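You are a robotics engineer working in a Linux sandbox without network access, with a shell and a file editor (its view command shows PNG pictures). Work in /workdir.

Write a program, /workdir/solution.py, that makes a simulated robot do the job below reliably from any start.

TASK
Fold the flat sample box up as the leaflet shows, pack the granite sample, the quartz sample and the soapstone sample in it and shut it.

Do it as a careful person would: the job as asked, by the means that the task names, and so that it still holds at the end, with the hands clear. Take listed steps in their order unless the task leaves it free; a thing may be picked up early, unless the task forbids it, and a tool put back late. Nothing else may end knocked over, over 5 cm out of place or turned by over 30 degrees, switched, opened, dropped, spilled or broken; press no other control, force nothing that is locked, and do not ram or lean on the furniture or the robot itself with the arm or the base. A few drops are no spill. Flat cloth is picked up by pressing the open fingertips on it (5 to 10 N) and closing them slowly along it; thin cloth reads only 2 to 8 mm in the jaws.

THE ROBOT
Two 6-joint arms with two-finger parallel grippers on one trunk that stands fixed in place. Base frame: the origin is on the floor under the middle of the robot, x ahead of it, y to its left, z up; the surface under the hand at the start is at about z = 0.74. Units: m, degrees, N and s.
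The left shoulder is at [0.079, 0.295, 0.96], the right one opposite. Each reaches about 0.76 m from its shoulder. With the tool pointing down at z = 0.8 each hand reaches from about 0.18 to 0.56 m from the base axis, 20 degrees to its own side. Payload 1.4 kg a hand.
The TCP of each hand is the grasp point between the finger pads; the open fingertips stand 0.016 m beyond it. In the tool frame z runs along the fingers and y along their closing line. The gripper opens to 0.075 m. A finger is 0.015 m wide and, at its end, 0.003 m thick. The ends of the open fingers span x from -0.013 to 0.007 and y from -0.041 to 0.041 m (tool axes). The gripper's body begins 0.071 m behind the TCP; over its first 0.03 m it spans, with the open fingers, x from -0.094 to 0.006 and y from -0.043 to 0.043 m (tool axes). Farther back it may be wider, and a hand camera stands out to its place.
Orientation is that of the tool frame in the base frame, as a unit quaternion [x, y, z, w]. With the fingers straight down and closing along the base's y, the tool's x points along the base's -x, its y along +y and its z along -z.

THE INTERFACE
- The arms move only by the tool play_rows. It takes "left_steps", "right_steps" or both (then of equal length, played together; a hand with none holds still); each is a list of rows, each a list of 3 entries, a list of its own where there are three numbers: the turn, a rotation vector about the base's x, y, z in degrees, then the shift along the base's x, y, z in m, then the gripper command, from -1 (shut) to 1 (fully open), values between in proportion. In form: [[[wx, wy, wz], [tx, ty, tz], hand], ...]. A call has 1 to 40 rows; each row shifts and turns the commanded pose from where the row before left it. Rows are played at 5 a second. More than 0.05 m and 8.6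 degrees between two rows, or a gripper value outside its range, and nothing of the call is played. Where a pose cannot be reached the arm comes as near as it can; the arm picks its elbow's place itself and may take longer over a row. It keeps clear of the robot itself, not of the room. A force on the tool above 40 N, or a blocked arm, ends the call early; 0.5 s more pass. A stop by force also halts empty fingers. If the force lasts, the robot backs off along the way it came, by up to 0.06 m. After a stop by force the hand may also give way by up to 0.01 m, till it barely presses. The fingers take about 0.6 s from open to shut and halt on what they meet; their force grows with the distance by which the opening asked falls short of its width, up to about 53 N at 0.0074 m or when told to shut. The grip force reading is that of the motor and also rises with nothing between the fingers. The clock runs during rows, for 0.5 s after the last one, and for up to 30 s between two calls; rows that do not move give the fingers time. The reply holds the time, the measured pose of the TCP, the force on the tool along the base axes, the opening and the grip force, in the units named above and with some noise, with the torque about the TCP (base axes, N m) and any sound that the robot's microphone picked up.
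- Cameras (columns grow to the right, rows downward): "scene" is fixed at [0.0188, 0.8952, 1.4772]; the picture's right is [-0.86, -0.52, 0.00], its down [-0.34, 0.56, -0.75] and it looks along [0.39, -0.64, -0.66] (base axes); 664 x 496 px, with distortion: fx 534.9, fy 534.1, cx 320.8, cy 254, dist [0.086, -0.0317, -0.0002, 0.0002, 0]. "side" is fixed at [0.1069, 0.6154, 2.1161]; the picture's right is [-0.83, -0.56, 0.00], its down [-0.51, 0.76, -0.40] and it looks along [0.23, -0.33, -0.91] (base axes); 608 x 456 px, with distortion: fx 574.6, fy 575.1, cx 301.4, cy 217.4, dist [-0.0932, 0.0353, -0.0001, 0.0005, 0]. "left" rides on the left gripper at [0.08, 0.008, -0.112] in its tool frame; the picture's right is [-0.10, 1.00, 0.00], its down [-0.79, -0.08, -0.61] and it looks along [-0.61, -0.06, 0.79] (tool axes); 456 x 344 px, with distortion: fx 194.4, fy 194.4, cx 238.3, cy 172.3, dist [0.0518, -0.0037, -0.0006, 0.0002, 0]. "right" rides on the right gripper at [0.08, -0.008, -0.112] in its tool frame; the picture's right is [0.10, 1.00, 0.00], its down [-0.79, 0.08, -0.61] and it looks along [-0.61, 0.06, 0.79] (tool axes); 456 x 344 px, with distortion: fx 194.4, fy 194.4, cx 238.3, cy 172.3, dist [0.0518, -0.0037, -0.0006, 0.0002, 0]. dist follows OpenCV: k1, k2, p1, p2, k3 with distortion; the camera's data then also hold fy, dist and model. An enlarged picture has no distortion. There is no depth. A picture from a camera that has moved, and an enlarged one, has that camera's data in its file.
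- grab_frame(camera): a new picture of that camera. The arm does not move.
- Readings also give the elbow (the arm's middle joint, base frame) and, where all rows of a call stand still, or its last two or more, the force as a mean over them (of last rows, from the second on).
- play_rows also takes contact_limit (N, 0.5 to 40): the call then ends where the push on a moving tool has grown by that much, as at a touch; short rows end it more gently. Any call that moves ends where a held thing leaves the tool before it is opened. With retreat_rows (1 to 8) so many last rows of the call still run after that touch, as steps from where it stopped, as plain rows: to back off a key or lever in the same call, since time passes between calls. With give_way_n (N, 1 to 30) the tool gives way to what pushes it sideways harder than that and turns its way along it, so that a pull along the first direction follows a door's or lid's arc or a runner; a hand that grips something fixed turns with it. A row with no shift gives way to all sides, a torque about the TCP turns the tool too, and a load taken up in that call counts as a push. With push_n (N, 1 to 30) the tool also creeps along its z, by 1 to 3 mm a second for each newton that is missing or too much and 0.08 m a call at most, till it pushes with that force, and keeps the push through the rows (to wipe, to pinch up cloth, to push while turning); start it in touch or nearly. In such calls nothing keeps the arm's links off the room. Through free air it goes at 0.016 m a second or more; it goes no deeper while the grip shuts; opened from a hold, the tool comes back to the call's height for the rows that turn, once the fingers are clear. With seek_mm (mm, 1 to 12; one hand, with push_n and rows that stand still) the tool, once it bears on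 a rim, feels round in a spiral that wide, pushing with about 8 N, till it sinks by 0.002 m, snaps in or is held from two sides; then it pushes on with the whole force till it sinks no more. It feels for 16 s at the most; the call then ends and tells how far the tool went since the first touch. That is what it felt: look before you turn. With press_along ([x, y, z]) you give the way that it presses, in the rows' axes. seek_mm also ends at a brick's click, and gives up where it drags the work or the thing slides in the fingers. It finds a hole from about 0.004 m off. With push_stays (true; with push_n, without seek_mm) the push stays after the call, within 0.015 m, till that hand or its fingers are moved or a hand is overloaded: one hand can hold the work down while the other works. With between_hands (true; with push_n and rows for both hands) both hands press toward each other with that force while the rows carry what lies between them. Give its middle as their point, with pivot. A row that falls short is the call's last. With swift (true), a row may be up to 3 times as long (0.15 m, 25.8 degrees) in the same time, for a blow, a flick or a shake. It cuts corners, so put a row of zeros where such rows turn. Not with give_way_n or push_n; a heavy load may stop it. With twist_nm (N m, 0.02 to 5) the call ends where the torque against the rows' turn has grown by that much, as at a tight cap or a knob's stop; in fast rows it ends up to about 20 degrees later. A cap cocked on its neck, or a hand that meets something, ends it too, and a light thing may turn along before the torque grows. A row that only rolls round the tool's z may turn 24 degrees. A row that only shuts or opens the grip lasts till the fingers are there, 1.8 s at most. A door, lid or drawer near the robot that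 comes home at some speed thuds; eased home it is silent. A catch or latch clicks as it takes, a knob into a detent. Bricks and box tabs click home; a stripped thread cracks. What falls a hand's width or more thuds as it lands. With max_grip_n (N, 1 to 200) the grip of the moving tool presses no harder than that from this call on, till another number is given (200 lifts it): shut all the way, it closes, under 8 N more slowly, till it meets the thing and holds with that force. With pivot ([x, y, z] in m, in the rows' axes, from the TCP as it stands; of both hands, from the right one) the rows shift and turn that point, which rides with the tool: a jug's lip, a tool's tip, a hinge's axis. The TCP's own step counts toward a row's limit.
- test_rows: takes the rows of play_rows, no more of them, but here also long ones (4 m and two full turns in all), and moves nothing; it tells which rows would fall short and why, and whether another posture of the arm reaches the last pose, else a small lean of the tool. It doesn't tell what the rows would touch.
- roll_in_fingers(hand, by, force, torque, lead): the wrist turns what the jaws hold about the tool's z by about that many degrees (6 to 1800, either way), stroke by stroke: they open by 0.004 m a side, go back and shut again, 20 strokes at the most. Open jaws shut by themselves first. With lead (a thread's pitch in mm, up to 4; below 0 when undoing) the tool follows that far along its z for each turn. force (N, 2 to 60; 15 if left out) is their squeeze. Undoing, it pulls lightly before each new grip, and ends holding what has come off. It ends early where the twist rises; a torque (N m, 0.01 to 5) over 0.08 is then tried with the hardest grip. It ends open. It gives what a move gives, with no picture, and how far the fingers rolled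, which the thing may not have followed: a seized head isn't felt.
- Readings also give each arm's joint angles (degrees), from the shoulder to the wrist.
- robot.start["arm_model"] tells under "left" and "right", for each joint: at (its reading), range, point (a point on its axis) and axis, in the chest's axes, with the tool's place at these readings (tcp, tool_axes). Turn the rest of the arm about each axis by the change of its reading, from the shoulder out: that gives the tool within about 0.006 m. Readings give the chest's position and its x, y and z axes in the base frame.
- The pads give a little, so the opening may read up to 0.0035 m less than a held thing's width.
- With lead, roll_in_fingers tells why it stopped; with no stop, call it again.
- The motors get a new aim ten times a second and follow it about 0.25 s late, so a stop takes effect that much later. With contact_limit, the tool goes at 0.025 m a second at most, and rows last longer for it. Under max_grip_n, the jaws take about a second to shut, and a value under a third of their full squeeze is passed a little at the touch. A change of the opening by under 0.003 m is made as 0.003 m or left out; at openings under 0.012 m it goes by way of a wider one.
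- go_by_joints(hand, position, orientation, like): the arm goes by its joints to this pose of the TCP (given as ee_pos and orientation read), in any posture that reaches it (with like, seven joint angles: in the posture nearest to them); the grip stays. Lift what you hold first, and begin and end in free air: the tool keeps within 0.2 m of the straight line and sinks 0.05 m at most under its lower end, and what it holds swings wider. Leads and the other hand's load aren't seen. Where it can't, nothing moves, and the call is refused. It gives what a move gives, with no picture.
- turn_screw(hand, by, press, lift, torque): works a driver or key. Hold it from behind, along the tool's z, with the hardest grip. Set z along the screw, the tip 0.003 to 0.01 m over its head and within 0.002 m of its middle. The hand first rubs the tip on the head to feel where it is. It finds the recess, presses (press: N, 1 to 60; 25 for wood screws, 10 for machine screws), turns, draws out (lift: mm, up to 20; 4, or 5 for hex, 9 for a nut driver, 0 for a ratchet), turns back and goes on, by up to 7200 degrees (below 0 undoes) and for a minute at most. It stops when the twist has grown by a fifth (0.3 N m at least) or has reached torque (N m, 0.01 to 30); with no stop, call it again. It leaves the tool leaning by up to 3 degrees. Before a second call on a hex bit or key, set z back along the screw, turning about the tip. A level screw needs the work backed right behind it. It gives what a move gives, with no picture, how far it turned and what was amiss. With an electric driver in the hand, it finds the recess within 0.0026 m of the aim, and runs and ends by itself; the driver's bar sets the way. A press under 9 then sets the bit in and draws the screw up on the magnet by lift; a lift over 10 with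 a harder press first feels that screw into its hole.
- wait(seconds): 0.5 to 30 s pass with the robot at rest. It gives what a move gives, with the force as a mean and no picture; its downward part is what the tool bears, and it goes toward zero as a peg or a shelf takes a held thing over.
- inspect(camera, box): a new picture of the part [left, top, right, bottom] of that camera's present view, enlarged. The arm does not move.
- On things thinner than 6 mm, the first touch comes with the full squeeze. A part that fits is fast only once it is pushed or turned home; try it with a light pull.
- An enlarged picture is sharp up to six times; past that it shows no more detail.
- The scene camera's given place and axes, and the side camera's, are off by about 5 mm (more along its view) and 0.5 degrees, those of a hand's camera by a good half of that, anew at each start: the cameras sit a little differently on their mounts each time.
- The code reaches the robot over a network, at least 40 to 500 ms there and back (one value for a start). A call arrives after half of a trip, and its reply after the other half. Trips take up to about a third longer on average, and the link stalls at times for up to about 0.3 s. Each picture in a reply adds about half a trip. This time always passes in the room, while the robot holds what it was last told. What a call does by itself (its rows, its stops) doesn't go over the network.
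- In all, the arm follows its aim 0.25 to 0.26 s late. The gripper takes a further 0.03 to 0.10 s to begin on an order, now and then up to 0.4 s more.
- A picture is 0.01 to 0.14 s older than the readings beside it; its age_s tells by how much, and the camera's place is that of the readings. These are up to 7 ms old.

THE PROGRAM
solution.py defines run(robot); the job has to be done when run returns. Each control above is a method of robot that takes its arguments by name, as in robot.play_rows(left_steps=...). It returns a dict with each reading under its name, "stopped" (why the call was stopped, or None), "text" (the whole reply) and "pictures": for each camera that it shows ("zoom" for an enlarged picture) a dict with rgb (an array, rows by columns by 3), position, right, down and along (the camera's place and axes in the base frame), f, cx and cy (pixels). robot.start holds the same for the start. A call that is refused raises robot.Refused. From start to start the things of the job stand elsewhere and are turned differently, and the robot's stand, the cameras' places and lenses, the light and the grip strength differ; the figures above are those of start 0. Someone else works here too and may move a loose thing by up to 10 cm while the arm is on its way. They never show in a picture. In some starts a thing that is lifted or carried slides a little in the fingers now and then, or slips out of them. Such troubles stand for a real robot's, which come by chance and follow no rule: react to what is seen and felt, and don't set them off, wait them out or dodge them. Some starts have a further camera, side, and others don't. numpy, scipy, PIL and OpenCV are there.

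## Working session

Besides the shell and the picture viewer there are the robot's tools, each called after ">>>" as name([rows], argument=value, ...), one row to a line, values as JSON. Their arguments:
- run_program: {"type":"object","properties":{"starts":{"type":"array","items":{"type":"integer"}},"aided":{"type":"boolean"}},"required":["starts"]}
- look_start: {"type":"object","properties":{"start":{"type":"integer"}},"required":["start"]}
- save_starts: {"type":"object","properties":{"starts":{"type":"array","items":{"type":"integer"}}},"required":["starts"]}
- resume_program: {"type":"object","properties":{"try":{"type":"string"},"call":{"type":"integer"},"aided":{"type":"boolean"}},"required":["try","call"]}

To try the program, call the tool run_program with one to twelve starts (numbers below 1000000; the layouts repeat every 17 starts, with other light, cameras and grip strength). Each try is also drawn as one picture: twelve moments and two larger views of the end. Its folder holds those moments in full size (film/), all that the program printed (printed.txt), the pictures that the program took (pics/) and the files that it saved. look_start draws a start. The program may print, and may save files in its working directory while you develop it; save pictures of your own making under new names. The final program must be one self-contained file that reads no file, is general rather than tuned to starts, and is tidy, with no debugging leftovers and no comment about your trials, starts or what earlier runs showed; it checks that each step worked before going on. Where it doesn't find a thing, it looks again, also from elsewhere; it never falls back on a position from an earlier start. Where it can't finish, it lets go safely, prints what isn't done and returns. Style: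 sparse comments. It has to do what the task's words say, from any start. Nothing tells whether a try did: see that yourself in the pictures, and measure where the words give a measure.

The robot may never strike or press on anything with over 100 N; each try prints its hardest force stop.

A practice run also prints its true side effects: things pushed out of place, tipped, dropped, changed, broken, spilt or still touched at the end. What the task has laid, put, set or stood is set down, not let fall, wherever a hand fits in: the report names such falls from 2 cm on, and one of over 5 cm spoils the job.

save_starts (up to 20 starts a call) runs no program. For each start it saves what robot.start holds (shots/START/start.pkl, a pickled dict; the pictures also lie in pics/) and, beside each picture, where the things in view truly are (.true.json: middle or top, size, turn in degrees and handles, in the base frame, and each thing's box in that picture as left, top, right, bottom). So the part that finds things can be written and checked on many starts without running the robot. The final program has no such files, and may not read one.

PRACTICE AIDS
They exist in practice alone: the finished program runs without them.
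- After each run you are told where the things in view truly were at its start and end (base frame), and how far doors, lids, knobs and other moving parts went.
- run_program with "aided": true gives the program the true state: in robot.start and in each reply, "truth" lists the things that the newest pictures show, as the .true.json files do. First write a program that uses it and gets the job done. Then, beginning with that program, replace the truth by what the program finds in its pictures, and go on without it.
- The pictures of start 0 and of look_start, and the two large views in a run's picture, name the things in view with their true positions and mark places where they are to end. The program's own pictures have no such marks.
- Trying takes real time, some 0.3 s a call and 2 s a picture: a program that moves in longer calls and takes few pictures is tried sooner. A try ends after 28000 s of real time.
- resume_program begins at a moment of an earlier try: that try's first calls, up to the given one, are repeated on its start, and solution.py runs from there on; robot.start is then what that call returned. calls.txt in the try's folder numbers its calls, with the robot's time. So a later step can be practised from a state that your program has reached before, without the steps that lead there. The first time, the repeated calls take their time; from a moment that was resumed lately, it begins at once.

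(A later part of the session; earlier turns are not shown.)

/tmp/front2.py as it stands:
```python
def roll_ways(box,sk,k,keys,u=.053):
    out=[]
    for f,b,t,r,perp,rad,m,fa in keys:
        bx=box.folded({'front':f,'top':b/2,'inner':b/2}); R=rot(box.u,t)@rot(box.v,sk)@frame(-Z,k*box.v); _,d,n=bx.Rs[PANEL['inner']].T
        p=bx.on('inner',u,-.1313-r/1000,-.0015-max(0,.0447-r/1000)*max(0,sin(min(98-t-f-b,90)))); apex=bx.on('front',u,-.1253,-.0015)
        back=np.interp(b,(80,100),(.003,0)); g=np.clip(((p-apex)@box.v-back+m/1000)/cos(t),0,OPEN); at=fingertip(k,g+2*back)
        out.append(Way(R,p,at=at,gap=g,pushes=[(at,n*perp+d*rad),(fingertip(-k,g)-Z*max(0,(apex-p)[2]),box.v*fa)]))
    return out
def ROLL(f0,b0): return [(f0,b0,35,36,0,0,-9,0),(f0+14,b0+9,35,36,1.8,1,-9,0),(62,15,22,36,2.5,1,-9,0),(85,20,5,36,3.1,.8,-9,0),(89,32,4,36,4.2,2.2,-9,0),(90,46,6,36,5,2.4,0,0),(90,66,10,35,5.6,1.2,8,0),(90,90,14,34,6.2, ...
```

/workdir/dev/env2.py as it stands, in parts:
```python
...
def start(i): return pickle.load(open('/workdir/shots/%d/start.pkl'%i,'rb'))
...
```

```bash
cd /workdir; cat dev/wrap.py dev/tools.py dev/fold.py dev/curl.py dev/front.py dev/front2.py
```

```text
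# ================================================================ development harness
import pickle, glob, sys, io, traceback, time
np.set_printoptions(precision=4,suppress=True,linewidth=200)
LOG=open('log.txt','w')
def log(*a): print(*a,file=LOG,flush=True)
def fmt(v,n=1): return '['+' '.join('%.*f'%(n,x) for x in np.ravel(v))+']'
TRUE_NAME={'flap':'lid flap','front':'front wall','top':'wall top','inner':'inner wall','back':'back wall','left':'left side','right':'right side','left wing':'left lid wing','right wing':'right lid wing'}
class Proxy:
    def __init__(s,robot):
        s.r=robot; s.start=robot.start; s.Refused=robot.Refused; s.n=0; s.T={}; s.fresh={}; s.clock=0; s.note(robot.start)
    def note(s,r):
        if 'truth' in r:
            s.fresh={t['name'].replace('flat sample box ',''):t for t in r['truth']}; s.T.update(s.fresh)
        s.clock=r.get('clock',getattr(s,'clock',0))
    def __getattr__(s,name):
        if name.startswith('_'): raise AttributeError(name)
        def f(**k):
            s.n+=1; r=getattr(s.r,name)(**k); s.note(r)
            odd={a:b for a,b in r.items() if a not in s.start and a not in('truth','pictures') and not any(w in a for w in('allow a turn','taken','times;','mean force','mean_force'))}
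            if r.get('stopped') or odd: log('   #%d'%s.n,name,'STOP' if r.get('stopped') else '',str(r.get('stopped') or '')[:160],str(odd)[:260])
            for line in r.get('text','').split('\n'):
                if any(w in line.lower() for w in ('click','sound','heard','thud','crack','snap')): log('   #%d'%s.n,'SOUND',line[:200])
            return r
        return f
    def angles(s): return {n:s.T[TRUE_NAME.get(n,n)]['now'] for n in NAMES[1:] if 'now' in s.T.get(TRUE_NAME.get(n,n),{})}
def short(d): return ' '.join('%s=%.0f'%(''.join(w[0] for w in n.split()) if ' ' in n else n,a) for n,a in d.items() if abs(a)>.9)
class _P(pickle.Pickler):
    def persistent_id(s,o):
        if isinstance(o,Proxy): return 'robot'
        if isinstance(o,type) and globals().get(o.__name__) is o and o.__name__ not in('Rotation','cKDTree'): return o.__name__
    def reducer_override(s,o):
        c=type(o)
        if not isinstance(o,(type,Proxy)) and globals().get(c.__name__) is c and hasattr(o,'__dict__') and c.__name__ not in('Rotation','cKDTree'):
            import copyreg; return copyreg._reconstructor,(c,object,None),o.__dict__
        return NotImplemented
class _U(pickle.Unpickler):
    def persistent_load(s,i): return s.robot if i=='robot' else globals()[i]
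def checkpoint(B,tag):
    r=B.robot; _P(open('ck_%d.pkl'%r.n,'wb')).dump((B,r.n,r.T,list(r.start))); log('== checkpoint',tag,'call',r.n,'t',r.clock,'|',short(r.angles()))
def restore(robot,run,n):
    u=_U(open(glob.glob('/workdir/runs/%s*/ck_%d.pkl'%(run,n))[0],'rb')); u.robot=robot
    B,robot.n,T,keys=u.load(); robot.T={**T,**robot.T}; robot.start={**dict.fromkeys(keys),**robot.start}; return B
def dump(o,name): _P(open(name,'wb')).dump(o)
def travel0(B,h,way,gap=None):
    H=B.hands[h]; q1=B.world.joints(h,way.p,way.R)[0]; q0=H.posture
    B.play({h:[(H.command(q0+(q1-q0)*t),way.gap) for t in np.linspace(0,1,int(abs(q1-q0).max()/.08)+2)[1:]]},pace=.045,turn=8)
def look0(B,cams,tag=''):
    box=B.world.box; V=[B.picture(c,None if c in SIDE else box.rim()) for c in cams if c in SIDE or c in B.fixed]
    s=B.world.fit(V); box=B.world.box; t=B.robot.T['flat sample box']
    log('look',tag,cams,'%.2f'%s,'box err',fmt((box.p-t['centre'])[:2]*1000),'yaw %.1f'%(box.yaw-t['yaw']),short(box.angle)); return V
def boot(robot):
    B=Body(robot); W=B.world; t=robot.T['flat sample box']; W.put(t['centre'],t['yaw'],.002,1)
    for h in SIDE: W.fit_mount(B.view(h,robot.start['pictures'][h]),B.hands[h].gap)
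    travel0(B,'right',Way(DOWN,np.array([.28,-.3,.98]))); box=W.box
    for u,v,a,tl in((0,-.02,0,0),(-.05,.1,50,20),(.03,.08,-50,-20),(0,.1,170,10)):
        R=rot(X,tl)@rot(Z,a)@DOWN; p=box.at(u,v,.13)
        if W.joints('left',p,R)[1]<3: continue
        travel0(B,'left',Way(R,p)); look0(B,['left']+(['scene','side'] if a==50 else []))
    return B
def state(B,h,tag,at=None,pic=True):
    r=B.robot; w=B.here(h); box=B.world.box; H=B.hands[h]
    if pic: B.picture('scene',w.p+grid(*[(-.05,.05)]*3))
    t=r.T['flat sample box']
    log(tag,'#%d'%r.n,'tips',*[fmt((w.p+w.R@fingertip(s,H.gap)-box.p)@box.R*1000) for s in(1,-1)],'gap %.1f sq %.0f'%(H.gap*1000,H.squeeze),'F',fmt(H.force@box.R,0),'|',short(r.angles()),fmt(np.array(t['centre'])*1000,0),t['yaw'],t['tilt'])
class Room0:
    def __init__(s,T):
        b=T['stone sample board']; s.c=np.array(b['centre']); s.R=rot(Z,b['yaw'])
    def distance(s,P):
        return norm(np.maximum(abs((P-s.c)@s.R)-[.12,.0625,.028],0))
def sync(B,names=None):
    for n,a in B.robot.angles().items():
        if names is None or n in names: B.world.expect(n,a,1.5)
def best(B,options,boxes,other=None,skip=()):
    top=(-9,None)
    for cost,h,ways,tag in options:
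        w=B.rate(h,ways,boxes,other,skip,top[0]+cost)-cost
        if w>top[0]: top=(w,h,ways,tag)
    log('best %.2f'%top[0],top[1],top[3]); return top[1:]
def pinch_way(box,name,uv,d,k,gap,press=0,back=0):
    R=box.Rs[PANEL[name]]; R=frame(R@np.r_[d,0],k*R[:,2])
    return Way(R,box.on(name,*uv)-R[:,2]*back,gap=gap,pushes=[(TIP*Z,-Z*press)])
def rise(B,h,d=.06):
    w=B.here(h); B.glide(h,w.moved(Z*d),step=.02)
def holds(box,spots,force,wide=True):
    out=[]
    for (u,v),lean,az,k in itertools.product(spots,(0,15,28) if wide else (10,25,40,52),range(0,360,30),(1,-1)):
        if lean==0 and k<0: continue
        d=box.R@[cos(az),sin(az),0]; z=d*sin(lean)-Z*cos(lean); across=np.cross(Z,d)
        R=frame(z,k*(across if wide else np.cross(z,across))); gap=.07 if wide else 0
        tip=np.array([.007*np.sign(-R[2,0])*(abs(R[2,0])>.05),.003*np.sign(-R[2,1])*(not wide),TIP])
        out.append((lean/300,Way(R,box.at(u,v,THICK),at=tip,gap=gap,pushes=[(tip,-Z*force)]),(u,v,lean,az,k)))
    return out
def swept(B,h,ways):
    S=[B.solid(h,B.world.joints(h,w.p,w.R)[0],w.gap) for w in ways]; P=np.vstack([s[0] for s in S]); r=np.concatenate([s[1] for s in S])
    _,i=np.unique(np.c_[np.round(P/.02),r],axis=0,return_index=True); return P[i],r[i]
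def brace(B,h,options,other,boxes):
    t0=time.time(); O=[]
    for cost,w,tag in options:
        m=B.world.joints(h,w.p,w.R)[1]
        if m>3: O.append((min(1,m/12)-cost,cost,w,tag))
    O.sort(key=lambda o:-o[0]); top=(-9,None,None)
    for bound,cost,w,tag in O:
        if bound<=top[0]: break
        c=np.array([[0,0,0],[-.045,0,-.08],[.05,0,-.115]])@w.R.T+w.p
        if ((cdist(c,other[0])-other[1]).min()-.04)/.015-cost<=top[0]: continue
        rim=boxes[0].rim(); rim=rim[rim[:,2]>TABLE+.012]; fd=finger_distance((rim-w.p)@w.R,w.gap).min()/.015
        if fd-cost<=top[0]: continue
        v=B.rate(h,[w]*len(boxes),boxes,other,(),top[0]+cost); v=min(v,fd)-cost
        if v>top[0]: top=(v,w,tag)
    log('brace',h,'%.2f'%top[0],top[2],len(O),'%.1fs'%(time.time()-t0)); return top[1]
def press(B,h,w):
    B.travel(h,w.moved(Z*.05)); B.glide(h,w.moved(Z*.008)); B.follow({h:[w.moved(0*Z),w,w]},pace=.01)
def track(B,h,ways,every=2,tag=None,extra=None,most=6,gain=.6,**kw):
    H=B.hands[h]; extra=np.zeros(3) if extra is None else extra
    for i in range(0,len(ways),every):
        part=[Way(w.R,w.p,gap=w.gap,pushes=list(w.pushes)+[(Z*TIP,extra)]) for w in ways[i:i+every]]; ok=B.follow({h:part},**kw); w=part[-1]
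        here=B.here(h); box=B.world.box; miss=w.p+w.R@Z*TIP-here.p-here.R@Z*TIP
        if tag: log(tag,i,'miss',fmt(miss@box.R*1000),'gap %.1f/%.1f sq %.0f'%(H.gap*1000,H.asked*1000,H.squeeze),'extra',fmt(extra@box.R),short({n:a for n,a in B.robot.angles().items() if n in WATCH}))
        if not ok: log('not ok')
        p,R,P,A=H.arm.chain(H.q); J=np.cross(A,p+R@Z*TIP-P)
        extra=extra+gain*np.linalg.solve(J.T@(J/SERVO[:,None]),miss); extra*=min(1,most/max(norm(extra),1e-9))
    return extra
WATCH=('front','top','inner')
def posed(box,p,yaw):
    s=box.state.copy(); s[:2]=p[:2]; s[5]=np.radians(yaw); return Box(s)
def drag(B,goal,yaw):
    W=B.world; box=W.box; O=[]; T=np.linspace(0,1,5)
    path=lambda box,T:[posed(box,box.p[:2]+(goal-box.p[:2])*t,box.yaw+(yaw-box.yaw)*t) for t in T]
    grip=lambda b,name,sk,k,gap: pinch_way(b,name,(SIDE[name]*.134,0),(-SIDE[name]*cos(sk),sin(sk)),k,gap)
    for h,name,sk,k in itertools.product(SIDE,SIDE,(0,20,-20),(1,-1)): O.append((abs(sk)/100+(h=='right')*.05,h,[grip(b,name,sk,k,.003) for b in path(box,T)],(name,sk,k)))
    h,_,t=best(B,O,path(box,T)); w=grip(box,*t,.03); B.travel(h,w.moved(Z*.05)); B.glide(h,w); B.jaws(h,0,max_grip_n=35)
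    B.follow({h:[grip(b,*t,0) for b in path(box,np.linspace(0,1,14)[1:])]}); B.jaws(h,.03,max_grip_n=200); rise(B,h); W.put(goal,yaw); look0(B,[h,'scene'])
def ear_ways(box,name,lean,tilt,angles):
    wall=name.split()[0]; s=SIDE[wall]; e=-1 if 'front' in name else 1; k=-s*e; k*=int(np.sign(frame(-Z,-k*s*box.u)[:,0]@box.v*-e)); inward=-s*box.u; out=e*box.v
    H0=box.folded({wall:86}).on(wall,s*.125,e*.0786); R=rot(box.u,lean)@rot(box.v,tilt)@frame(-Z,k*inward); ways=[]
    for a in angles:
        b=.036*sin(a)+.002*(a>90); g=max(0,b+np.interp(a,(120,155),(.01,.002)))
        f=(inward*cos(a)-out*sin(a))*np.interp(a,(0,60,120,150),(0,1.3,1.3,0))
        ways.append(Way(R,H0+inward*b+out*.036*cos(a),at=[0,k*g/2,.004],gap=g,pushes=[(fingertip(k,g),f)]))
    return ways
def wrap_ear(B,h,name,t):
    W=B.world; w=ear_ways(W.box,name,*t,[-35])[0]; B.travel(h,w.moved(Z*.05)); W.disturb(.003,1); look0(B,[h]); box=W.box
    B.settle(h,ear_ways(box,name,*t,[-35])[0],.002); track(B,h,ear_ways(box,name,*t,np.linspace(-25,158,18)),6,'ear',pace=.012); state(B,h,'over'); B.call('wait',seconds=2)
    B.follow({h:ear_ways(box,name,*t,np.linspace(145,60,7))}); rise(B,h,.05); W.expect(name,85,6); state(B,h,'done '+name)
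PARK={'left':Way(DOWN,np.array([.25,.5,.95])),'right':Way(DOWN,np.array([.28,-.3,.95]))}
DEPTH={'left':.0428,'right':.0428,'left wing':.034,'right wing':.034,'flap':.034,'inner':.0447}
def pry_edge(name,th):
    L=DEPTH[name]; a=OPEN-.006-L
    e=np.array([a+L*cos(th)+.0015*sin(th),L*sin(th)-.0015*cos(th)-.0015]); return np.degrees(np.arctan2(e[1],e[0])),norm(e)
def pry_way(box,name,along,skew,k,tau,gap,up=0,N=0,T=0*Z,ask=None,seat=0,P=0):
    piv,ax,out=box.folded({'top':0} if name=='inner' else {}).hinge(name); piv=piv+ax*along-out*.003*(name=='inner'); a=OPEN-.006-DEPTH[name]
    R=rot(ax,tau)@rot(out,skew)@frame(-Z,k*out); x=.007*np.sign(-R[2,0])*min(1,abs(skew)/3)
    inner,outer=fingertip(-k,gap,x),fingertip(k,gap,x)
    return Way(R,piv-out*a+Z*(.0015+up),at=inner+[0,-k*.003*np.clip(tau/5,0,1),0],gap=gap if ask is None else ask,pushes=[(inner,-Z*N-T),(outer,T-Z*seat-out*P)])
def pry(B,h,name,t,stages=((36,13),(78,13))):
    W=B.world; H=B.hands[h]; robot=B.robot; edge=lambda th: pry_edge(name,th); way=lambda *a,**k: pry_way(box,name,*t,*a,**k); box=W.box
    B.travel(h,way(-2.3,OPEN,.08)); W.disturb(); look0(B,[h]); box=W.box
    B.glide(h,way(-2.3,OPEN,.015)); look0(B,[h]); box=W.box; ax=box.hinge(name)[1]; lift=lambda th,T: rot(ax,th)@Z*T
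    B.settle(h,way(-2.3,OPEN,.004))
    B.follow({h:[way(-2.3,OPEN,0,3,seat=3),way(-2.3,OPEN,0,16,seat=8)]},pace=.01)
    rest=0; top=0
    for goal,squeeze in stages:
        for attempt in range(3):
            g0=edge(rest)[0]+2.3
            B.jaws(h,0,max_grip_n=squeeze+(0,-3,2)[attempt]); seen=[(H.gap,H.squeeze)]; th=rest
            while th<goal:
                ths=th+np.arange(1,7); ways=[way(edge(t)[0]-g0,edge(t)[1]*cos(g0),0,25,lift(t,6*min(1,(t-rest)/4)),0,P=8*min(1,(t-rest)/6)) for t in ths]
                B.follow({h:ways},pace=.01); seen.append((H.gap,H.squeeze))
                if H.gap<seen[0][0]-(edge(rest)[1]-edge(ths[-1])[1])-.007: break
                th=ths[-1]
            top=max(top,th)
            state(B,h,'top'); B.follow({h:[way(edge(th)[0]-g0,OPEN,0,18)]},max_grip_n=200)
            B.follow({h:[way(t,OPEN,0,12) for t in np.linspace(edge(th)[0]-g0,-2.3,4)[1:]]+[way(-2.3,OPEN,0,16,seat=6)]})
            state(B,h,'%s stage %d got %d %s'%(name,goal,th,' '.join('%.1f/%.0f'%(g*1000,s) for g,s in seen)))
            rest=robot.angles()[name]+(robot.angles()['top'] if name=='inner' else 0)
            if top>=goal-7: break
    B.follow({h:[way(-2.3,OPEN,0)]}); H.trim*=0; rise(B,h)
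def front_ways(box,sk,k,states):
    out=[];bs=[]
    for f,b,t,m,F in states:
        bx=box.folded({'front':f,'top':b/2,'inner':b/2}); R=rot(box.u,t)@rot(box.v,sk)@frame(-Z,k*box.v)
        p=bx.on('inner',0,-.161,-.002); apex=bx.on('front',0,-.1253,-.0015); n=bx.Rs[PANEL['inner']][:,2]
        g=np.clip(((p-apex)@box.v+m)/cos(t),0,OPEN)
        out.append(Way(R,p,at=fingertip(k,g),gap=g,pushes=[(fingertip(k,g),n*F)])); bs.append(bx)
    return out,bs
def keyed(keys,steps):
    keys=np.array(keys,float); return [a+(b-a)*t for a,b,n in zip(keys,keys[1:],steps) for t in np.linspace(0,1,n+1)[1:]]

def plane_ways(box,sk,k,side,keys):
    out=[]
    for v,z,t,g,fv,fz,av in keys:
        R=rot(box.u,t)@rot(box.v,sk)@frame(-Z,k*box.v); at=fingertip(side*k,g/1000)
        out.append(Way(R,box.at(0,v/1000,z/1000),at=at,gap=g/1000,pushes=[(at,box.R@[0,fv,fz]),(fingertip(-side*k,g/1000),box.v*av)]))
    return out
def arc(angles,t,g,F): return [(-81.5-37*cos(a)-1.5*sin(a),1.5+37*sin(a)-1.5*cos(a),t,g,F(a)*sin(a),F(a)*cos(a),0) for a in angles]
def over(b,r,t,m):
    H2=np.array([-81.5+6*sin(b/2),45.3+6*cos(b/2)]); d=np.array([sin(b),cos(b)]); n=np.array([cos(b),-sin(b)]); p=H2+r*d-1.5*n
    g=max(0,(p[0]+83+m)/cos(t)); F=5*(.25*b-4)/(r+3)*n+2*d*(b<100); zA=p[1]-g*sin(t)
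    av=max(0,(230-(F[0]*p[1]-F[1]*(p[0]+81.5)))/max(zA,30))*(m<4)
    return (*p,t,g,*F,av)
LIFT=[(-179,.6,12,55,0,-6,0),(-173,.6,12,55,6,-6,0),(-173,1,12,55,5,0,0),(-172,8,14,55,5,.6,0),(-169,20,18,55,4.8,.6,0),(-160,38,22,55,4.5,.3,0),(-146,55,24,55,4,.3,0),(-131,66,24,55,3.5,.5,0)]
UNDER=[(-180,8,32,0,0,0,0),(-150,8,32,0,1,0,0),(-122,9,32,0,3,0,0)]
PUSH=arc(np.arange(20,91,10),32,0,lambda a:1.5+4.2*a/90)
ROUND=[PUSH[-1],(-83,45,32,0,5,1,0),(-80,52,32,8,4.5,0,0),over(45,8,32,10),over(68,16,32,10),over(90,22,30,10),over(105,27,23,3),over(125,30,13,0),over(150,32,5,0),over(170,33,2,-1)]
CREASE=1.15
DEPTH={'left':.0428,'right':.0428,'left wing':.034,'right wing':.034,'flap':.034}
LENGTH={'left':.157,'right':.157,'left wing':.139,'right wing':.139,'flap':.175}
def corner(R,along):
    w=np.clip(R.T@along/.1,-1,1); return np.array([.007*w[0],.003*w[1],TIP])
def fold_ways(box,name,stance,angles,overlap=0.,rest=0.):
    along,roll,tilt,skew=stance; c,ax,out=box.hinge(name); L=DEPTH[name]; ways=[]
    R=rot(ax,-tilt)@rot(out,skew)@rot(Z,roll)@frame(-Z,np.cross(Z,out))
    for a in angles:
        Q=rot(ax,a); tip=c+ax*along+Q@(out*L-Z*THICK/2)-overlap*rot(ax,max(a,90-tilt))@out
        at=corner(R,rot(ax,max(a,60))@Z); tip[2]=max(tip[2],TABLE+(R@(at-corner(R,-Z)))[2])
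        lever=L-overlap*np.clip((a+tilt-80)/15,0,1); aim=max(a,72)
        force=CREASE*LENGTH[name]*np.clip((a-rest)/(12+.6*rest),0,1)/lever/cos(aim-a)
        if rest==0: force=max(force,10*np.clip((24-a)/12,0,1))
        ways.append(Way(R,tip,at=at,gap=0,pushes=[(at,rot(ax,aim if a>8 or rest else 90-2.2*a)@Z*force)]))
    return ways
def holds2(B,h,points,force):
    out=[]; base=B.hands[h].arm.points[0]
    for P,lean,az,roll in itertools.product(points,(12,25,38,50),(0,35,-35,70,-70),(0,90,-90,180)):
        d=rot(Z,az)@unit((P-base)*[1,1,0]); R=frame(d*sin(lean)-Z*cos(lean),np.cross(Z,d))@rot(Z,roll); at=corner(R,-Z)
        out.append((lean/300,Way(R,P,at=at,gap=0,pushes=[(at,-Z*force)]),(fmt(P,3),lean,az,roll)))
    return out
def stroke(B,h,ways,hold=None,every=2,tag=None,extra=None,most=3,gain=.5,**kw):
    H=B.hands[h]; extra=np.zeros(3) if extra is None else extra
    for i in range(0,len(ways),every):
        part=[Way(w.R,w.p,gap=w.gap,pushes=list(w.pushes)+[(Z*TIP,extra)]) for w in ways[i:i+every]]; paths={h:part}
        if hold: paths[OTHER[h]]=[Way(hold.R,hold.p,gap=hold.gap,pushes=hold.pushes+[(hold.pushes[0][0],-.5*sum(f for _,f in w.pushes)*[1,1,0])]) for w in part]
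        ok=B.follow(paths,**kw); w=part[-1]
        here=B.here(h); box=B.world.box; miss=w.p+w.R@Z*TIP-here.p-here.R@Z*TIP; t=B.robot.T['flat sample box']
        if tag: log(tag,i,'miss',fmt(miss@box.R*1000),'gap %.1f sq %.0f'%(H.gap*1000,H.squeeze),'extra',fmt(extra@box.R),short({n:a for n,a in B.robot.angles().items() if n in WATCH}),fmt(np.array(t['centre'])*1000,0))
        if not ok: log('not ok')
        p,R,P,A=H.arm.chain(H.q); J=np.cross(A,p+R@Z*TIP-P)
        extra=extra+gain*np.linalg.solve(J.T@(J/SERVO[:,None]),miss); extra*=min(1,most/max(norm(extra),1e-9))
    return extra
def fold_plan(B,name):
    box=B.world.box; top=(-9,); A=(0,90,165); bs=[box.folded({name:a}) for a in A]; parent=NAMES[PARENT[PANEL[name]]]
    c=OUTLINE[PANEL[parent]].mean(0); spots=[box.on(parent,*(c+d),THICK/2) for d in grid((-.055,0,.055),(-.05,0,.05))]
    for h in SIDE:
        O=[(abs(s[2]-10)/100+abs(s[3])/100+abs(s[0])*3,h,fold_ways(box,name,s,A[:1])+fold_ways(box,name,s,A[1:],.012),s) for s in itertools.product((0,.03,-.03),(90,-90,0),(10,22,2),(0,12,-12,24,-24))]
        _,ways,s=best(B,O,bs); w=B.rate(h,ways,bs)
        if w<0: continue
        other=swept(B,h,ways); hold=brace(B,OTHER[h],holds2(B,OTHER[h],spots,26),other,[box])
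        if hold is None: continue
        w=min(w,B.rate(OTHER[h],[hold],[box],other))-[o[0] for o in O if o[3]==s][0]
        if w>top[0]: top=(w,h,s,hold)
    log('fold plan',name,top[:3]); return top[1:]
def away(B,h):
    rise(B,h,.06); B.travel(h,PARK[h])
def fold(B,name,goal=160,wait=2):
    global WATCH; WATCH=(name,'lid','back'); W=B.world; h,s,hold=fold_plan(B,name); press(B,OTHER[h],hold); out=W.box.hinge(name)[2]
    if W.box.angle[name]<22:
        w=fold_ways(W.box,name,s,[0])[0]; B.travel(h,w.moved(Z*.05+out*.008)); W.disturb(.004,1); look0(B,[h]); w=fold_ways(W.box,name,s,[0])[0]; at=w.pushes[0][0]
        B.settle(h,w.moved(Z*.005+out*.007),.001)
        down=[Way(w.R,w.p+out*d,gap=0,pushes=[(at,-Z*a-out*b)]) for d,a,b in((.007,1,0),(.007,4,0),(.007,4,0),(.003,4,3),(0,4,7),(0,3,10),(0,1,10))]
        stroke(B,h,down,hold,7,'down',gain=0,pace=.008)
        stroke(B,h,fold_ways(W.box,name,s,[3,6,9,12,16,20,25,30,36,42,50,58,66,74]),hold,2,'lift',gain=0,pace=.008); state(B,h,'lifted')
        stroke(B,h,fold_ways(W.box,name,s,[60,45,35],0,35)+[fold_ways(W.box,name,s,[30],0,35)[0].moved(out*.008)],hold,9,'back',gain=0); B.hands[h].trim*=0
        B.picture('scene',W.box.rim()); sync(B,[name]); checkpoint(B,'lifted')
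    rest=W.box.angle[name]; w=fold_ways(W.box,name,s,[rest],.012,rest)[0]; B.settle(h,w.moved(out*.006),.0015)
    stroke(B,h,fold_ways(W.box,name,s,np.linspace(rest,goal,19)[1:],.012,rest),hold,2,'over',pace=.008); state(B,h,'over'); B.call('wait',seconds=wait)
    ways=fold_ways(W.box,name,s,np.linspace(goal,80,6)[1:],.012,95); stroke(B,h,ways,hold,9,'back',gain=0); B.hands[h].trim*=0; away(B,h)
    B.follow({OTHER[h]:[hold.moved(0*Z)]}); away(B,OTHER[h]); W.disturb(); W.expect(name,90,8); look0(B,['scene','side']); checkpoint(B,name)
DEPTH={'left':.0428,'right':.0428,'left wing':.034,'right wing':.034,'flap':.034}
def curl(B,h,name,along=0,skew=0,k=None,target=163,stages=((36,13),),hold=1):
    W=B.world; H=B.hands[h]; robot=B.robot; L=DEPTH[name]; a=OPEN-.004-L
    def crease():
        piv,ax,out=W.box.hinge(name); return piv+ax*along,ax,out
    piv,ax,out=crease()
    def way(tau,gap,up=0,N=0,T=0*Z,ask=None,seat=0,P=0):
        R=rot(ax,tau)@rot(out,skew)@frame(-Z,k*out); x=.007*np.sign(-R[2,0])*min(1,abs(skew)/3)
        inner,outer=fingertip(-k,gap,x),fingertip(k,gap,x)
        return Way(R,piv-out*a+Z*(.0015+up),at=inner+[0,-k*.003*np.clip(tau/5,0,1),0],gap=gap if ask is None else ask,pushes=[(inner,-Z*N-T),(outer,T-Z*seat-out*P)])
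    def edge(th):
        e=np.array([a+L*cos(th)+.0015*sin(th),L*sin(th)-.0015*cos(th)-.0015]); return np.degrees(np.arctan2(e[1],e[0])),norm(e)
    lift=lambda th,T=6: rot(ax,th)@Z*T
    if k is None:
        m={}
        for k in(1,-1): m[k]=min(W.joints(h,w.p,w.R)[1] for w in(way(t,.06) for t in(0,25,46)))
        k=max(m,key=m.get); log(name,'margins',m)
    B.glide(h,B.here(h).moved(Z*max(0,.86-B.here(h).p[2])),pace=.04)
    travel0(B,h,way(-2.3,OPEN,.08)); W.disturb(); look0(B,[h]); piv,ax,out=crease()
    B.glide(h,way(-2.3,OPEN,.015)); look0(B,[h]); piv,ax,out=crease()
    B.settle(h,way(-2.3,OPEN,.004))
    B.follow({h:[way(-2.3,OPEN,0,3,seat=3),way(-2.3,OPEN,0,16,seat=8)]},pace=.01)
    rest=0; top=0
    for goal,squeeze in stages:
        for attempt in range(3):
            g0=edge(rest)[0]+2.3
            B.jaws(h,0,max_grip_n=squeeze+(0,-3,2)[attempt]); seen=[(H.gap,H.squeeze)]; th=rest
            while th<goal:
                ths=th+np.arange(1,7); ways=[way(edge(t)[0]-g0,edge(t)[1]*cos(g0),0,25,lift(t,6*min(1,(t-rest)/4)),0,P=8*min(1,(t-rest)/6)) for t in ths]
                B.follow({h:ways},pace=.01); seen.append((H.gap,H.squeeze))
                if H.gap<seen[0][0]-(edge(rest)[1]-edge(ths[-1])[1])-.007: break
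                th=ths[-1]
            top=max(top,th)
            state(B,h,'top'); B.follow({h:[way(edge(th)[0]-g0,OPEN,0,18)]},max_grip_n=200)
            B.follow({h:[way(t,OPEN,0,12) for t in np.linspace(edge(th)[0]-g0,-2.3,4)[1:]]+[way(-2.3,OPEN,0,16,seat=6)]})
            state(B,h,'%s stage %d got %d %s'%(name,goal,th,' '.join('%.1f/%.0f'%(g*1000,s) for g,s in seen)))
            rest=robot.angles()[name]
            if top>=goal-7: break
    checkpoint(B,'pried '+name)
    g0=edge(rest)[0]+2.3; ways=[]
    for t in np.arange(rest,100,3):
        tau=min(edge(t)[0]-g0,46); gap=edge(t)[1]*cos(edge(t)[0]-tau)
        ways.append(way(tau,gap,0,25,lift(t,6*min(1,(t-rest)/20)),gap-.002,P=8*min(1,(t-rest)/15)))
    B.follow({h:ways[:12]},pace=.01); state(B,h,'mid'); B.follow({h:ways[12:]},pace=.01); state(B,h,'up')
    last=(a*sin(180-target))/sin(46+180-target)
    B.follow({h:[way(46,g,0,25,lift(100),P=7) for g in np.arange(gap,last,-.003).tolist()+[last]]},pace=.01); state(B,h,'shut %.1f'%(last*1000))
    B.call('wait',seconds=hold)
    B.follow({h:[way(46,g,0,18,lift(100,3),P=2) for g in(.02,.03,.04,.05)]+[way(t,.06,0,n) for t,n in ((35,12),(25,6),(12,2),(5,0))]})
    B.glide(h,B.here(h).moved(Z*.06)); state(B,h,'end')
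    W.disturb(); W.expect(name,85,8); look0(B,[h,'scene']); checkpoint(B,name)
def front_plan(B,h):
    box=B.world.box; O=[]
    F=lambda f,b: box.folded({'front':f,'top':b/2,'inner':b/2}); bs=[F(0,0),F(22,43),F(90,25),F(90,90),F(90,170)]
    for sk,k in itertools.product((0,12,-12),(1,-1)):
        O.append((abs(sk)/100,h,plane_ways(box,sk,k,-1,[LIFT[0]])+plane_ways(box,sk,k,1,[UNDER[-1],PUSH[-1],ROUND[5],ROUND[-1]]),(sk,k)))
    _,ways,t=best(B,O,bs); return t,brace(B,OTHER[h],holds(box,grid((-.04,-.02,0,.02,.04),(0,.015,.03)),22,False),swept(B,h,ways),[box])
def erect(B,h,t):
    W=B.world; w=plane_ways(W.box,*t,-1,[(-180,8,12,55,0,0,0)])[0]; B.travel(h,w.moved(Z*.05)); W.disturb(.004,1); look0(B,[h]); box=W.box
    B.settle(h,plane_ways(box,*t,-1,[(-179,4,12,55,0,0,0)])[0],.001); checkpoint(B,'ready')
    track(B,h,plane_ways(box,*t,-1,[LIFT[0]]*3+keyed(LIFT,(3,3,2,2,2,3,3))),3,'lift',gain=0,pace=.008); state(B,h,'lifted')
    B.follow({h:plane_ways(box,*t,-1,[(-150,62,24,55,1,0,0),(-165,70,24,55,0,0,0),(-195,70,28,20,0,0,0),(-200,50,32,0,0,0,0),(-195,15,32,0,0,0,0)])}); B.hands[h].trim*=0; state(B,h,'released')
def roll(B,h,t):
    box=B.world.box; B.settle(h,plane_ways(box,*t,1,[(-190,8,32,0,0,0,0)])[0],.002)
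    track(B,h,plane_ways(box,*t,1,keyed(UNDER,(2,4))),2,'under',gain=0,pace=.01); state(B,h,'under')
    e=track(B,h,plane_ways(box,*t,1,PUSH),2,'push',pace=.01); state(B,h,'pushed'); checkpoint(B,'pushed %s'%e)
    track(B,h,plane_ways(box,*t,1,keyed(ROUND,(1,1,2,2,2,2,2,2,2))),2,'round',extra=e*.5,pace=.008); state(B,h,'rolled'); checkpoint(B,'rolled')
def roll_ways(box,sk,k,keys,u=0):
    out=[]
    for f,a,b,t,r,perp,rad,m,fa in keys:
        bx=box.folded({'front':f,'top':a,'inner':b}); R=rot(box.u,t)@rot(box.v,sk)@frame(-Z,k*box.v); _,d,n=bx.Rs[PANEL['inner']].T
        p=bx.on('inner',u,-.1313-r/1000,-.0015-max(0,.0417-r/1000)*max(0,sin(min(98-t-f-a-b,90)))); apex=bx.on('front',u,-.1253,-.0015)
        back=np.interp(a+b,(80,100),(.003,0)); g=np.clip(((p-apex)@box.v-back+m/1000)/cos(t),0,OPEN); at=fingertip(k,g+2*back)
        out.append(Way(R,p,at=at,gap=g,pushes=[(at,n*perp+d*rad),(fingertip(-k,g)-Z*max(0,(apex-p)[2]),box.v*fa)]))
    return out
```

```bash
cd /workdir; cat dev/env.py dev/env2.py dev/study2.py; ls shots; python3 - <<'EOF'
import json,glob,numpy as np,pickle
for s in range(17):
    T={}
    for f in glob.glob('shots/%d/pics/*.true.json'%s):
        j=json.load(open(f)); j=j if isinstance(j,list) else j.get('things',j)
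        for t in j: T[t['name']]=t
    if s==0: print(list(T)); print(T['granite sample'])
    st=pickle.load(open('shots/%d/start.pkl'%s,'rb'))
    o='%2d '%s+('S' if 'side' in st['pictures'] else '-')
    b=T['flat sample box']; o+=' box %.2f %.2f %4.0f |'%(*b['centre'][:2],b['yaw'])
    for n in('granite sample','quartz sample','soapstone sample'):
        t=T.get(n)
        if t: c=np.array(t.get('centre',t.get('top'))); o+=' %.2f %5.2f %4.0f L%.2f R%.2f |'%(*c[:2],t['yaw'],np.hypot(c[0]-.06,c[1]-.3),np.hypot(c[0]-.06,c[1]+.3))
    for n in T:
        if 'leaflet' in n and 'centre' in T[n]: o+=' %s %.2f %.2f'%(n[:4],*T[n]['centre'][:2])
    print(o,np.round(st['chest position'],3))
EOF
```

```text
import os; os.chdir('/tmp')
for f in('lib0','lib1','lib3','lib2','lib4'): exec(open('/workdir/dev/%s.py'%f).read())
def start(i): return pickle.load(open('/workdir/shots/%d/start.pkl'%i,'rb'))
def truth(i):
    T={}
    for c in('scene','side','left','right'):
        f='/workdir/shots/%d/pics/000_%s.true.json'%(i,c)
        if os.path.exists(f):
            for t in json.load(open(f))['things']: T[t['name']]=t
    return T
import os,glob,pickle,json; os.chdir('/tmp')
exec(''.join(open(f).read() for f in sorted(glob.glob('/workdir/src/*.py'))))
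np.set_printoptions(precision=4,suppress=True,linewidth=200)
def fmt(v,n=1): return '['+' '.join('%.*f'%(n,x) for x in np.ravel(v))+']'
def start(i): return pickle.load(open('/workdir/shots/%d/start.pkl'%i,'rb'))
def truth(i):
    T={}
    for c in('scene','side','left','right'):
        f='/workdir/shots/%d/pics/000_%s.true.json'%(i,c)
        if os.path.exists(f):
            for t in json.load(open(f))['things']: T[t['name']]=t
    return T
def overlay(view,box,scale=2):
    im=cv2.resize(view.rgb,None,fx=scale,fy=scale,interpolation=cv2.INTER_CUBIC); E=Edges(view,box)
    m=cv2.resize(view.blind,None,fx=scale,fy=scale,interpolation=cv2.INTER_NEAREST)>0; im[m,2]=np.minimum(im[m,2].astype(int)+60,255)
    for uv,h,fr in zip(E.uv,E.half,E.free):
        a,b=[tuple((((uv+s*h*.6+.5)*scale-.5)*16).astype(int).tolist()) for s in(-1,1)]; cv2.line(im,a,b,(255,0,0) if fr else (0,255,0),1,cv2.LINE_AA,4)
    return im
def sheet(ims,n=3,w=530,name='/tmp/a.png'):
    h=w*3//4; ims=[cv2.resize(i,(w,h),interpolation=cv2.INTER_AREA) for i in ims]; ims+=[ims[0]*0]*(-len(ims)%n)
    cv2.imwrite(name,np.vstack([np.hstack(ims[i:i+n]) for i in range(0,len(ims),n)])[...,::-1])
src=open('/tmp/study.py').read(); exec(src[:src.index("if __name__")])
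def ear_ways(box,name,lean,tilt,k,angles):
    s=SIDE[name.split()[0]]; e=-1 if 'front' in name else 1; inward=-s*box.u; out=e*box.v
    H0=box.at(s*.0962,e*.0786,.03); R=rot(box.u,lean)@rot(box.v,tilt)@frame(-Z,k*inward); ways=[]
    for a in angles:
        b=.036*sin(a); g=max(0,b+.008) if a>60 else 0
        ways.append(Way(R,H0+inward*b+out*.036*cos(a),at=[0,k*g/2,.004],gap=g))
    return ways
for yaw in map(int,sys.argv[1:]):
    print('yaw',yaw,'cols y=.12 .17 .22 .27; cells: lfe rfe lbe rbe | front')
    for x in(.33,.38,.43,.48,.53):
        row=[]
        for y in(.12,.17,.22,.27):
            box=mk(x,y,yaw,{'left':83,'right':83}); A=(-15,50,105,155); c=[]
            hs=H(box,grid((-.05,.05),(-.15,-.1,-.04,.04,.11,.18,.25)),10,False)
            for name in('left front ear','right front ear','left back ear','right back ear'):
                c.append(cell(pair([(abs(l)/150+abs(t)/70,h,ear_ways(box,name,l,t,k,A),(l,t,k)) for h in SIDE for l in(0,15,-15,30,-30) for t in(0,12,-12) for k in(1,-1)],[box.folded({name:a}) for a in A],hs)))
            box=box.folded({n:87 for n in NAMES if 'ear' in n}); O=[]
            for h,t0,t1,sk,k in itertools.product(SIDE,(30,),(15,),(0,20,-20),(1,-1)):
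                ways,bs=front_ways(box,t0,t1,sk,k); O.append((abs(sk)/100,h,ways,(t0,t1,sk,k)))
            c.append('|'+cell(pair(O,bs,H(box,grid((-.05,0,.05),(0,.03)),25,False))))
            row.append(''.join(c))
        print('x %.2f  '%x+'   '.join(row),flush=True)
0
1
10
11
12
13
14
15
16
2
3
4
5
6
7
8
9
['flat sample box', 'granite sample', 'flat sample box inside', 'quartz sample', 'soapstone sample', 'stone sample board', 'flat sample box left side', 'flat sample box back wall', 'flat sample box front wall', 'flat sample box left back ear', 'flat sample box left front ear', 'flat sample box wall top', 'flat sample box right side', 'flat sample box inner wall', 'flat sample box right back ear', 'flat sample box right front ear']
{'name': 'granite sample', 'centre': [0.325, -0.084, 0.764], 'size': [0.042, 0.1, 0.02], 'yaw': -21.0, 'tilt': 0, 'foot_top_z': [0.754, 0.774], 'box': [-3, 92, 83, 139]}
 0 S box 0.33 0.18 -100 | 0.33 -0.08  -21 L0.47 R0.34 | 0.40 -0.11  -26 L0.53 R0.38 | 0.47 -0.14  -22 L0.60 R0.44 | [-0.   -0.    0.96]
 1 S box 0.41 0.12 -102 | 0.37 -0.13   -4 L0.53 R0.35 | 0.45 -0.14   -9 L0.59 R0.42 | 0.53 -0.15   -5 L0.65 R0.49 | [-0.    0.    0.96]
 2 S box 0.39 0.20  -98 | 0.40 -0.16   94 L0.58 R0.37 | 0.40 -0.09   89 L0.51 R0.40 | 0.40 -0.01   93 L0.46 R0.45 | [-0.   -0.    0.96]
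 3 S box 0.40 0.19 -104 | 0.43 -0.01  -92 L0.49 R0.47 | 0.43 -0.09  -97 L0.54 R0.42 | 0.42 -0.17  -93 L0.59 R0.38 | [ 0.   -0.    0.96]
 4 S box 0.42 0.27 -108 | 0.48 -0.01 -104 L0.53 R0.51 | 0.46 -0.09 -109 L0.56 R0.46 | 0.44 -0.16 -105 L0.60 R0.41 | [-0.    0.    0.96]
 5 S box 0.43 0.20  -82 | 0.45 -0.01 -106 L0.50 R0.49 | 0.42 -0.08 -111 L0.53 R0.42 | 0.40 -0.16 -107 L0.57 R0.37 | [-0.   -0.    0.96]
 6 S box 0.48 0.15  -65 | 0.42 -0.08  -89 L0.53 R0.43 | 0.42 -0.16  -94 L0.58 R0.39 | 0.42 -0.23  -90 L0.65 R0.37 | [ 0.   -0.    0.96]
 7 S box 0.38 0.18  -76 | 0.42 -0.20  114 L0.61 R0.37 | 0.39 -0.13  109 L0.54 R0.37 | 0.36 -0.05  113 L0.46 R0.39 | [-0.   -0.    0.96]
 8 S box 0.42 0.18  -85 | 0.47 -0.10   10 L0.57 R0.46 | 0.55 -0.09    5 L0.63 R0.53 | 0.63 -0.08    9 L0.68 R0.61 | [-0.    0.    0.96]
 9 S box 0.43 0.24   25 | 0.39 -0.16   47 L0.57 R0.36 | 0.45 -0.11   42 L0.56 R0.43 | 0.50 -0.05   46 L0.56 R0.51 | [-0.    0.    0.96]
10 S box 0.44 0.18  -87 | 0.32 -0.10   -1 L0.48 R0.32 | 0.40 -0.11   -6 L0.53 R0.39 | 0.47 -0.11   -2 L0.58 R0.46 | [0.   0.   0.96]
11 S box 0.34 0.15   -2 | 0.39 -0.13 -137 L0.54 R0.37 | 0.33 -0.18 -142 L0.55 R0.29 | 0.27 -0.23 -138 L0.57 R0.22 | [-0.    0.    0.96]
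12 S box 0.35 0.14  -81 | 0.38 -0.08   -4 L0.49 R0.38 | 0.45 -0.09   -9 L0.55 R0.45 | 0.53 -0.10   -5 L0.62 R0.51 | [-0.    0.    0.96]
13 S box 0.38 0.19  -98 | 0.35 -0.05  -87 L0.46 R0.39 | 0.36 -0.13  -92 L0.52 R0.34 | 0.36 -0.21  -88 L0.59 R0.31 | [-0.    0.    0.96]
14 S box 0.32 0.17   37 | 0.32 -0.31   71 L0.66 R0.26 | 0.35 -0.23   66 L0.61 R0.30 | 0.38 -0.16   70 L0.56 R0.35 | [-0.    0.    0.96]
15 S box 0.41 0.22  -80 | 0.41 -0.03   12 L0.48 R0.44 | 0.48 -0.02    7 L0.53 R0.51 | 0.56 -0.01   11 L0.58 R0.58 | [-0.   -0.    0.96]
16 S box 0.44 0.23 -119 | 0.40 -0.01 -107 L0.46 R0.44 | 0.37 -0.09 -112 L0.50 R0.38 | 0.35 -0.16 -108 L0.54 R0.32 | [0.   0.   0.96]
```

```bash
cd /workdir; sed -n '/^def run/,$p' runs/027*/solution.py; cat runs/027*/log.txt | cut -c1-260 | head -40; tail -3 runs/049*/log.txt | cut -c1-250; grep checkpoint runs/049*/log.txt
```

```text
def run(robot):
    robot=Proxy(robot); B=restore(robot,'026',75); B.__class__=Planner; W=B.world; h='left'; B.room=Room0(robot.T); sync(B)
    name='right'; s=1
    def ways(box,sk,k,angles,gap,press=0): return [pinch_way(box.folded({name:a}),name,(s*.134,0),(-s*cos(sk),sin(sk)),k,gap,press) for a in angles]
    box=W.box; A=(60,100,148)
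    _,_,(sk,k)=best(B,[(abs(sk)/100,h,ways(box,sk,k,A,.003),(sk,k)) for sk in(0,15,-15,30,-30) for k in(1,-1)],[box.folded({name:a}) for a in A])
    w=ways(box,sk,k,[60],.045)[0]; B.travel(h,w.moved(-w.R[:,2]*.04)); W.disturb(); look0(B,[h]); box=W.box
    w=ways(box,sk,k,[55],.045)[0]; B.settle(h,w); state(B,h,'at')
    B.jaws(h,0,max_grip_n=35); state(B,h,'pinched')
    B.follow({h:ways(box,sk,k,range(60,149,4),0,2)},pace=.012); state(B,h,'over'); B.call('wait',seconds=8)
    B.follow({h:ways(box,sk,k,range(140,84,-6),0,1)}); state(B,h,'back'); sync(B)
    w0=ways(box,sk,k,[86],0)[0]; goal=np.array([.40,.27,.74]); P=[]
    for t in np.linspace(0,1,25)[1:]:
        Q=rot(Z,(-12-box.yaw)*t); c=box.p+(goal-box.p)*t+np.array([-.03,-.02,0])*sin(180*t)
        P.append(Way(Q@w0.R,c+Q@(w0.p-box.p),gap=0))
    log('drag margin',min(W.joints(h,w.p,w.R)[1] for w in P))
    B.follow({h:P}); state(B,h,'dragged'); B.jaws(h,.03,max_grip_n=200); rise(B,h); W.put(goal,-12); look0(B,[h,'scene']); state(B,h,'done'); checkpoint(B,'S')
best 0.71 left (15, 1)
look  ['left'] 0.56 box err [-0.1 -3.4] yaw 0.1 left=81 lfe=-8 lbe=-9 right=43
at #82 tips [86.7 4.9 30.5] [123.5 5.4 4.2] gap 45.2 sq 0 F [-0 -0 -0] | left=81 lfe=-8 lbe=-8 right=43 [429 227 741] -85.0 0
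pinched #84 tips [102.5 4.2 18.7] [104.4 4.2 17.3] gap 2.3 sq 33 F [4 3 2] | left=81 lfe=-8 lbe=-8 right=53 [428 229 741] -85.0 0
over #86 tips [70.6 6.9 15.6] [72.3 6.8 18.3] gap 3.2 sq 33 F [0 -2 5] | left=81 lfe=-8 lbe=-8 right=143 rfe=-11 rbe=-12 [429 232 742] -83.0 0
back #89 tips [91.6 5.3 23.4] [93.8 5.3 23.2] gap 2.3 sq 32 F [-4 -4 3] | left=81 lfe=-8 lbe=-8 right=85 rfe=-8 rbe=-9 [428 229 741] -84.0 0
drag margin 22.403167567357833
dragged #91 tips [-25.9 72.8 23.7] [-25.2 75.0 23.5] gap 2.3 sq 32 F [-0 -3 1] | back=2 left=81 lfe=-8 lbe=-8 right=85 rfe=-8 rbe=-9 [405 267 744] -11.0 2
look  ['left', 'scene'] 0.71 box err [0.2 -0.7] yaw -0.4 left=81 lfe=-8 lbe=-8 lw=-1 right=84 rfe=-8 rbe=-9
done #96 tips [81.5 9.8 80.8] [111.6 9.7 77.2] gap 30.3 sq 0 F [-1 -0 -2] | left=81 lfe=-8 lbe=-8 right=85 rfe=-8 rbe=-9 [405 267 742] -11.0 0
== checkpoint S call 96 t 158.9 | left=81 lfe=-8 lbe=-8 right=85 rfe=-8 rbe=-9
back 0 miss [-1.5 0.1 0.8] gap 0.0 sq 39 extra [0.0 0.0 0.0]  [395 369 742]
look  ['scene', 'side'] 0.50 box err [0.0 -0.7] yaw -0.2 front=88 top=92 inner=85 back=-1 lid=1 left=93 lfe=89 lbe=87 lw=90 right=88 rfe=89 rbe=88
== checkpoint left wing call 425 t 671.9 | front=89 top=92 inner=87 left=92 lfe=90 lbe=88 right=90 rfe=90 rbe=86 rw=1
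== checkpoint Q call 382 t 592.8 | front=89 top=92 inner=87 left=92 lfe=90 lbe=88 right=90 rfe=90 rbe=86 rw=2
== checkpoint lifted call 402 t 631.5 | front=89 top=92 inner=87 left=92 lfe=90 lbe=88 right=90 rfe=90 rbe=86 rw=2
== checkpoint left wing call 425 t 671.9 | front=89 top=92 inner=87 left=92 lfe=90 lbe=88 right=90 rfe=90 rbe=86 rw=1
```

```bash
cd /workdir; grep -H " stage " runs/*/log.txt | sed 's/\/log.txt//; s/runs\///; s/tips.*| /| /' | cut -c1-250 | tail -32
```

```text
025_start5:left stage 24 got 18 69.7/16 69.4/16 69.0/15 68.4/16 60.3/9 #27 | left=6 [427 205 741] -82.0 0
025_start5:left stage 46 got 12 59.5/21 59.0/18 47.7/6 #33 | left=8 [428 205 741] -83.0 0
025_start5:left stage 46 got 49 45.4/16 45.1/16 44.9/15 40.3/15 40.0/15 39.9/14 39.8/16 39.6/15 #44 | left=14 [428 204 742] -83.0 0
025_start5:right stage 24 got 18 66.6/16 66.2/15 65.7/16 65.3/16 43.2/0 #74 | left=14 right=8 [429 194 741] -83.0 0
025_start5:right stage 46 got 7 64.2/17 50.2/10 #79 | left=14 right=4 [430 197 741] -83.0 0
025_start5:right stage 46 got 46 47.8/15 47.5/15 47.2/17 40.3/10 40.0/15 40.0/15 40.0/15 39.9/14 #90 | left=14 right=11 [430 197 742] -83.0 0
026_start5:left stage 36 got 36 69.3/8 68.9/14 68.5/12 68.1/10 67.2/14 66.4/9 65.3/12 #30 | left=14 [427 204 741] -82.0 0
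026_start5:right stage 36 got 36 73.6/10 73.3/9 72.9/15 72.3/12 71.4/16 70.3/10 69.0/12 #63 | left=82 lfe=-8 lbe=-8 right=14 [427 206 741] -83.0 0
032_start5:inner stage 36 got 36 68.3/13 68.0/11 67.6/10 67.1/16 66.3/11 65.3/14 64.2/9 #195 | top=5 inner=4 left=80 lfe=92 lbe=88 right=86 rfe=93 rbe=87 [358 245 742] -20.0 0
032_start5:inner stage 78 got 56 67.6/11 67.0/8 66.3/13 65.5/10 64.4/12 62.7/11 60.6/9 57.3/10 54.0/9 50.4/10 #209 | top=7 inner=21 left=80 lfe=92 lbe=88 right=86 rfe=92 rbe=86 [363 255 742] -20.0 0
032_start5:inner stage 78 got 81 46.9/6 41.1/6 38.2/13 38.0/12 37.4/9 37.3/8 37.1/6 34.8/11 34.6/9 34.3/8 #223 | front=-3 top=3 inner=28 left=80 lfe=92 lbe=88 right=86 rfe=93 rbe=86 [368 264 743] -21.0 0
```

```bash
cd /workdir; cat runs/026*/log.txt | cut -c1-230 | tail -26; grep -n "stage 78\|stage" runs/0[3-4]*/log.txt | wc -l
```

```text
left margins {1: np.float64(16.125176778622986), -1: np.float64(-53.18875972271972)}
look  ['left'] 0.77 box err [1.0 2.4] yaw -0.6 
look  ['left'] 0.91 box err [0.8 2.5] yaw -0.6 
top #27 tips [-132.2 3.4 30.0] [-70.6 3.7 8.3] gap 65.3 sq 12 F [-7 -4 27] | left=36 [427 204 741] -82.0 0
left stage 36 got 36 69.3/8 68.9/14 68.5/12 68.1/10 67.2/14 66.4/9 65.3/12 #30 tips [-144.8 4.2 4.0] [-70.1 4.0 6.7] gap 74.7 sq 0 F [-1 -3 27] | left=14 [427 204 741] -82.0 0
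== checkpoint pried left call 30 t 46.9 | left=14
mid #32 tips [-133.4 3.3 28.2] [-73.8 3.9 8.2] gap 62.9 sq 7 F [-9 -3 27] | left=42 [427 206 741] -83.0 0
up #34 tips [-100.1 1.8 42.2] [-70.8 1.8 9.9] gap 43.6 sq 0 F [-5 -1 24] | left=101 [427 206 741] -83.0 0
shut 9.3 #36 tips [-80.8 2.0 21.0] [-72.5 1.9 12.1] gap 12.2 sq 12 F [-8 -2 27] | left=145 lfe=-17 lbe=-17 [427 206 741] -83.0 0
end #40 tips [-129.2 -0.4 70.7] [-68.9 -0.4 66.1] gap 60.5 sq 0 F [-0 0 -2] | left=82 lfe=-8 lbe=-8 [427 206 742] -83.0 0
look  ['left', 'scene'] 0.73 box err [-0.8 1.3] yaw -0.0 left=78
== checkpoint left call 42 t 66.4 | left=82 lfe=-8 lbe=-8
right margins {1: np.float64(-37.66944548913381), -1: np.float64(21.399675368569884)}
look  ['left'] 0.75 box err [-0.6 -0.6] yaw 0.2 left=78
look  ['left'] 0.75 box err [-0.6 -1.6] yaw 0.2 left=78
top #60 tips [68.7 -1.4 10.3] [133.5 -1.7 34.2] gap 69.0 sq 12 F [7 -1 26] | left=82 lfe=-8 lbe=-8 right=37 [427 206 741] -83.0 0
right stage 36 got 36 73.6/10 73.3/9 72.9/15 72.3/12 71.4/16 70.3/10 69.0/12 #63 tips [68.9 -0.9 9.1] [143.5 -0.2 7.5] gap 74.7 sq 0 F [-5 -4 26] | left=82 lfe=-8 lbe=-8 right=14 [427 206 741] -83.0 0
== checkpoint pried right call 63 t 102.0 | left=82 lfe=-8 lbe=-8 right=14
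mid #65 tips [72.7 -1.1 10.4] [132.2 -1.1 31.2] gap 63.1 sq 4 F [8 1 26] | left=82 lfe=-8 lbe=-8 right=51 [427 204 741] -82.0 0
up #67 tips [77.1 -0.5 12.9] [106.3 -1.7 47.1] gap 45.0 sq 13 F [8 1 27] | left=82 lfe=-8 lbe=-8 right=82 [427 208 741] -83.0 0
   #68 play_rows STOP stopped in row 4 (left hand): the held thing left the tool; the commanded pose is now the measured one {'stopped in row 4 (left hand)': 'the held thing left the tool; the commanded pose is now the measured on
shut 9.3 #69 tips [82.0 -7.3 13.7] [103.7 -7.2 40.9] gap 34.8 sq 0 F [0 1 0] | left=81 lfe=-8 lbe=-8 right=43 [428 224 741] -85.0 0
end #73 tips [63.1 -1.7 53.3] [123.6 -2.0 53.4] gap 60.5 sq 0 F [0 -0 -1] | left=81 lfe=-8 lbe=-8 right=43 [429 227 741] -85.0 0
look  ['left', 'scene'] 0.68 box err [-0.3 -0.1] yaw -0.1 left=78 right=42
== checkpoint right call 75 t 120.8 | left=81 lfe=-8 lbe=-8 right=43
3
```

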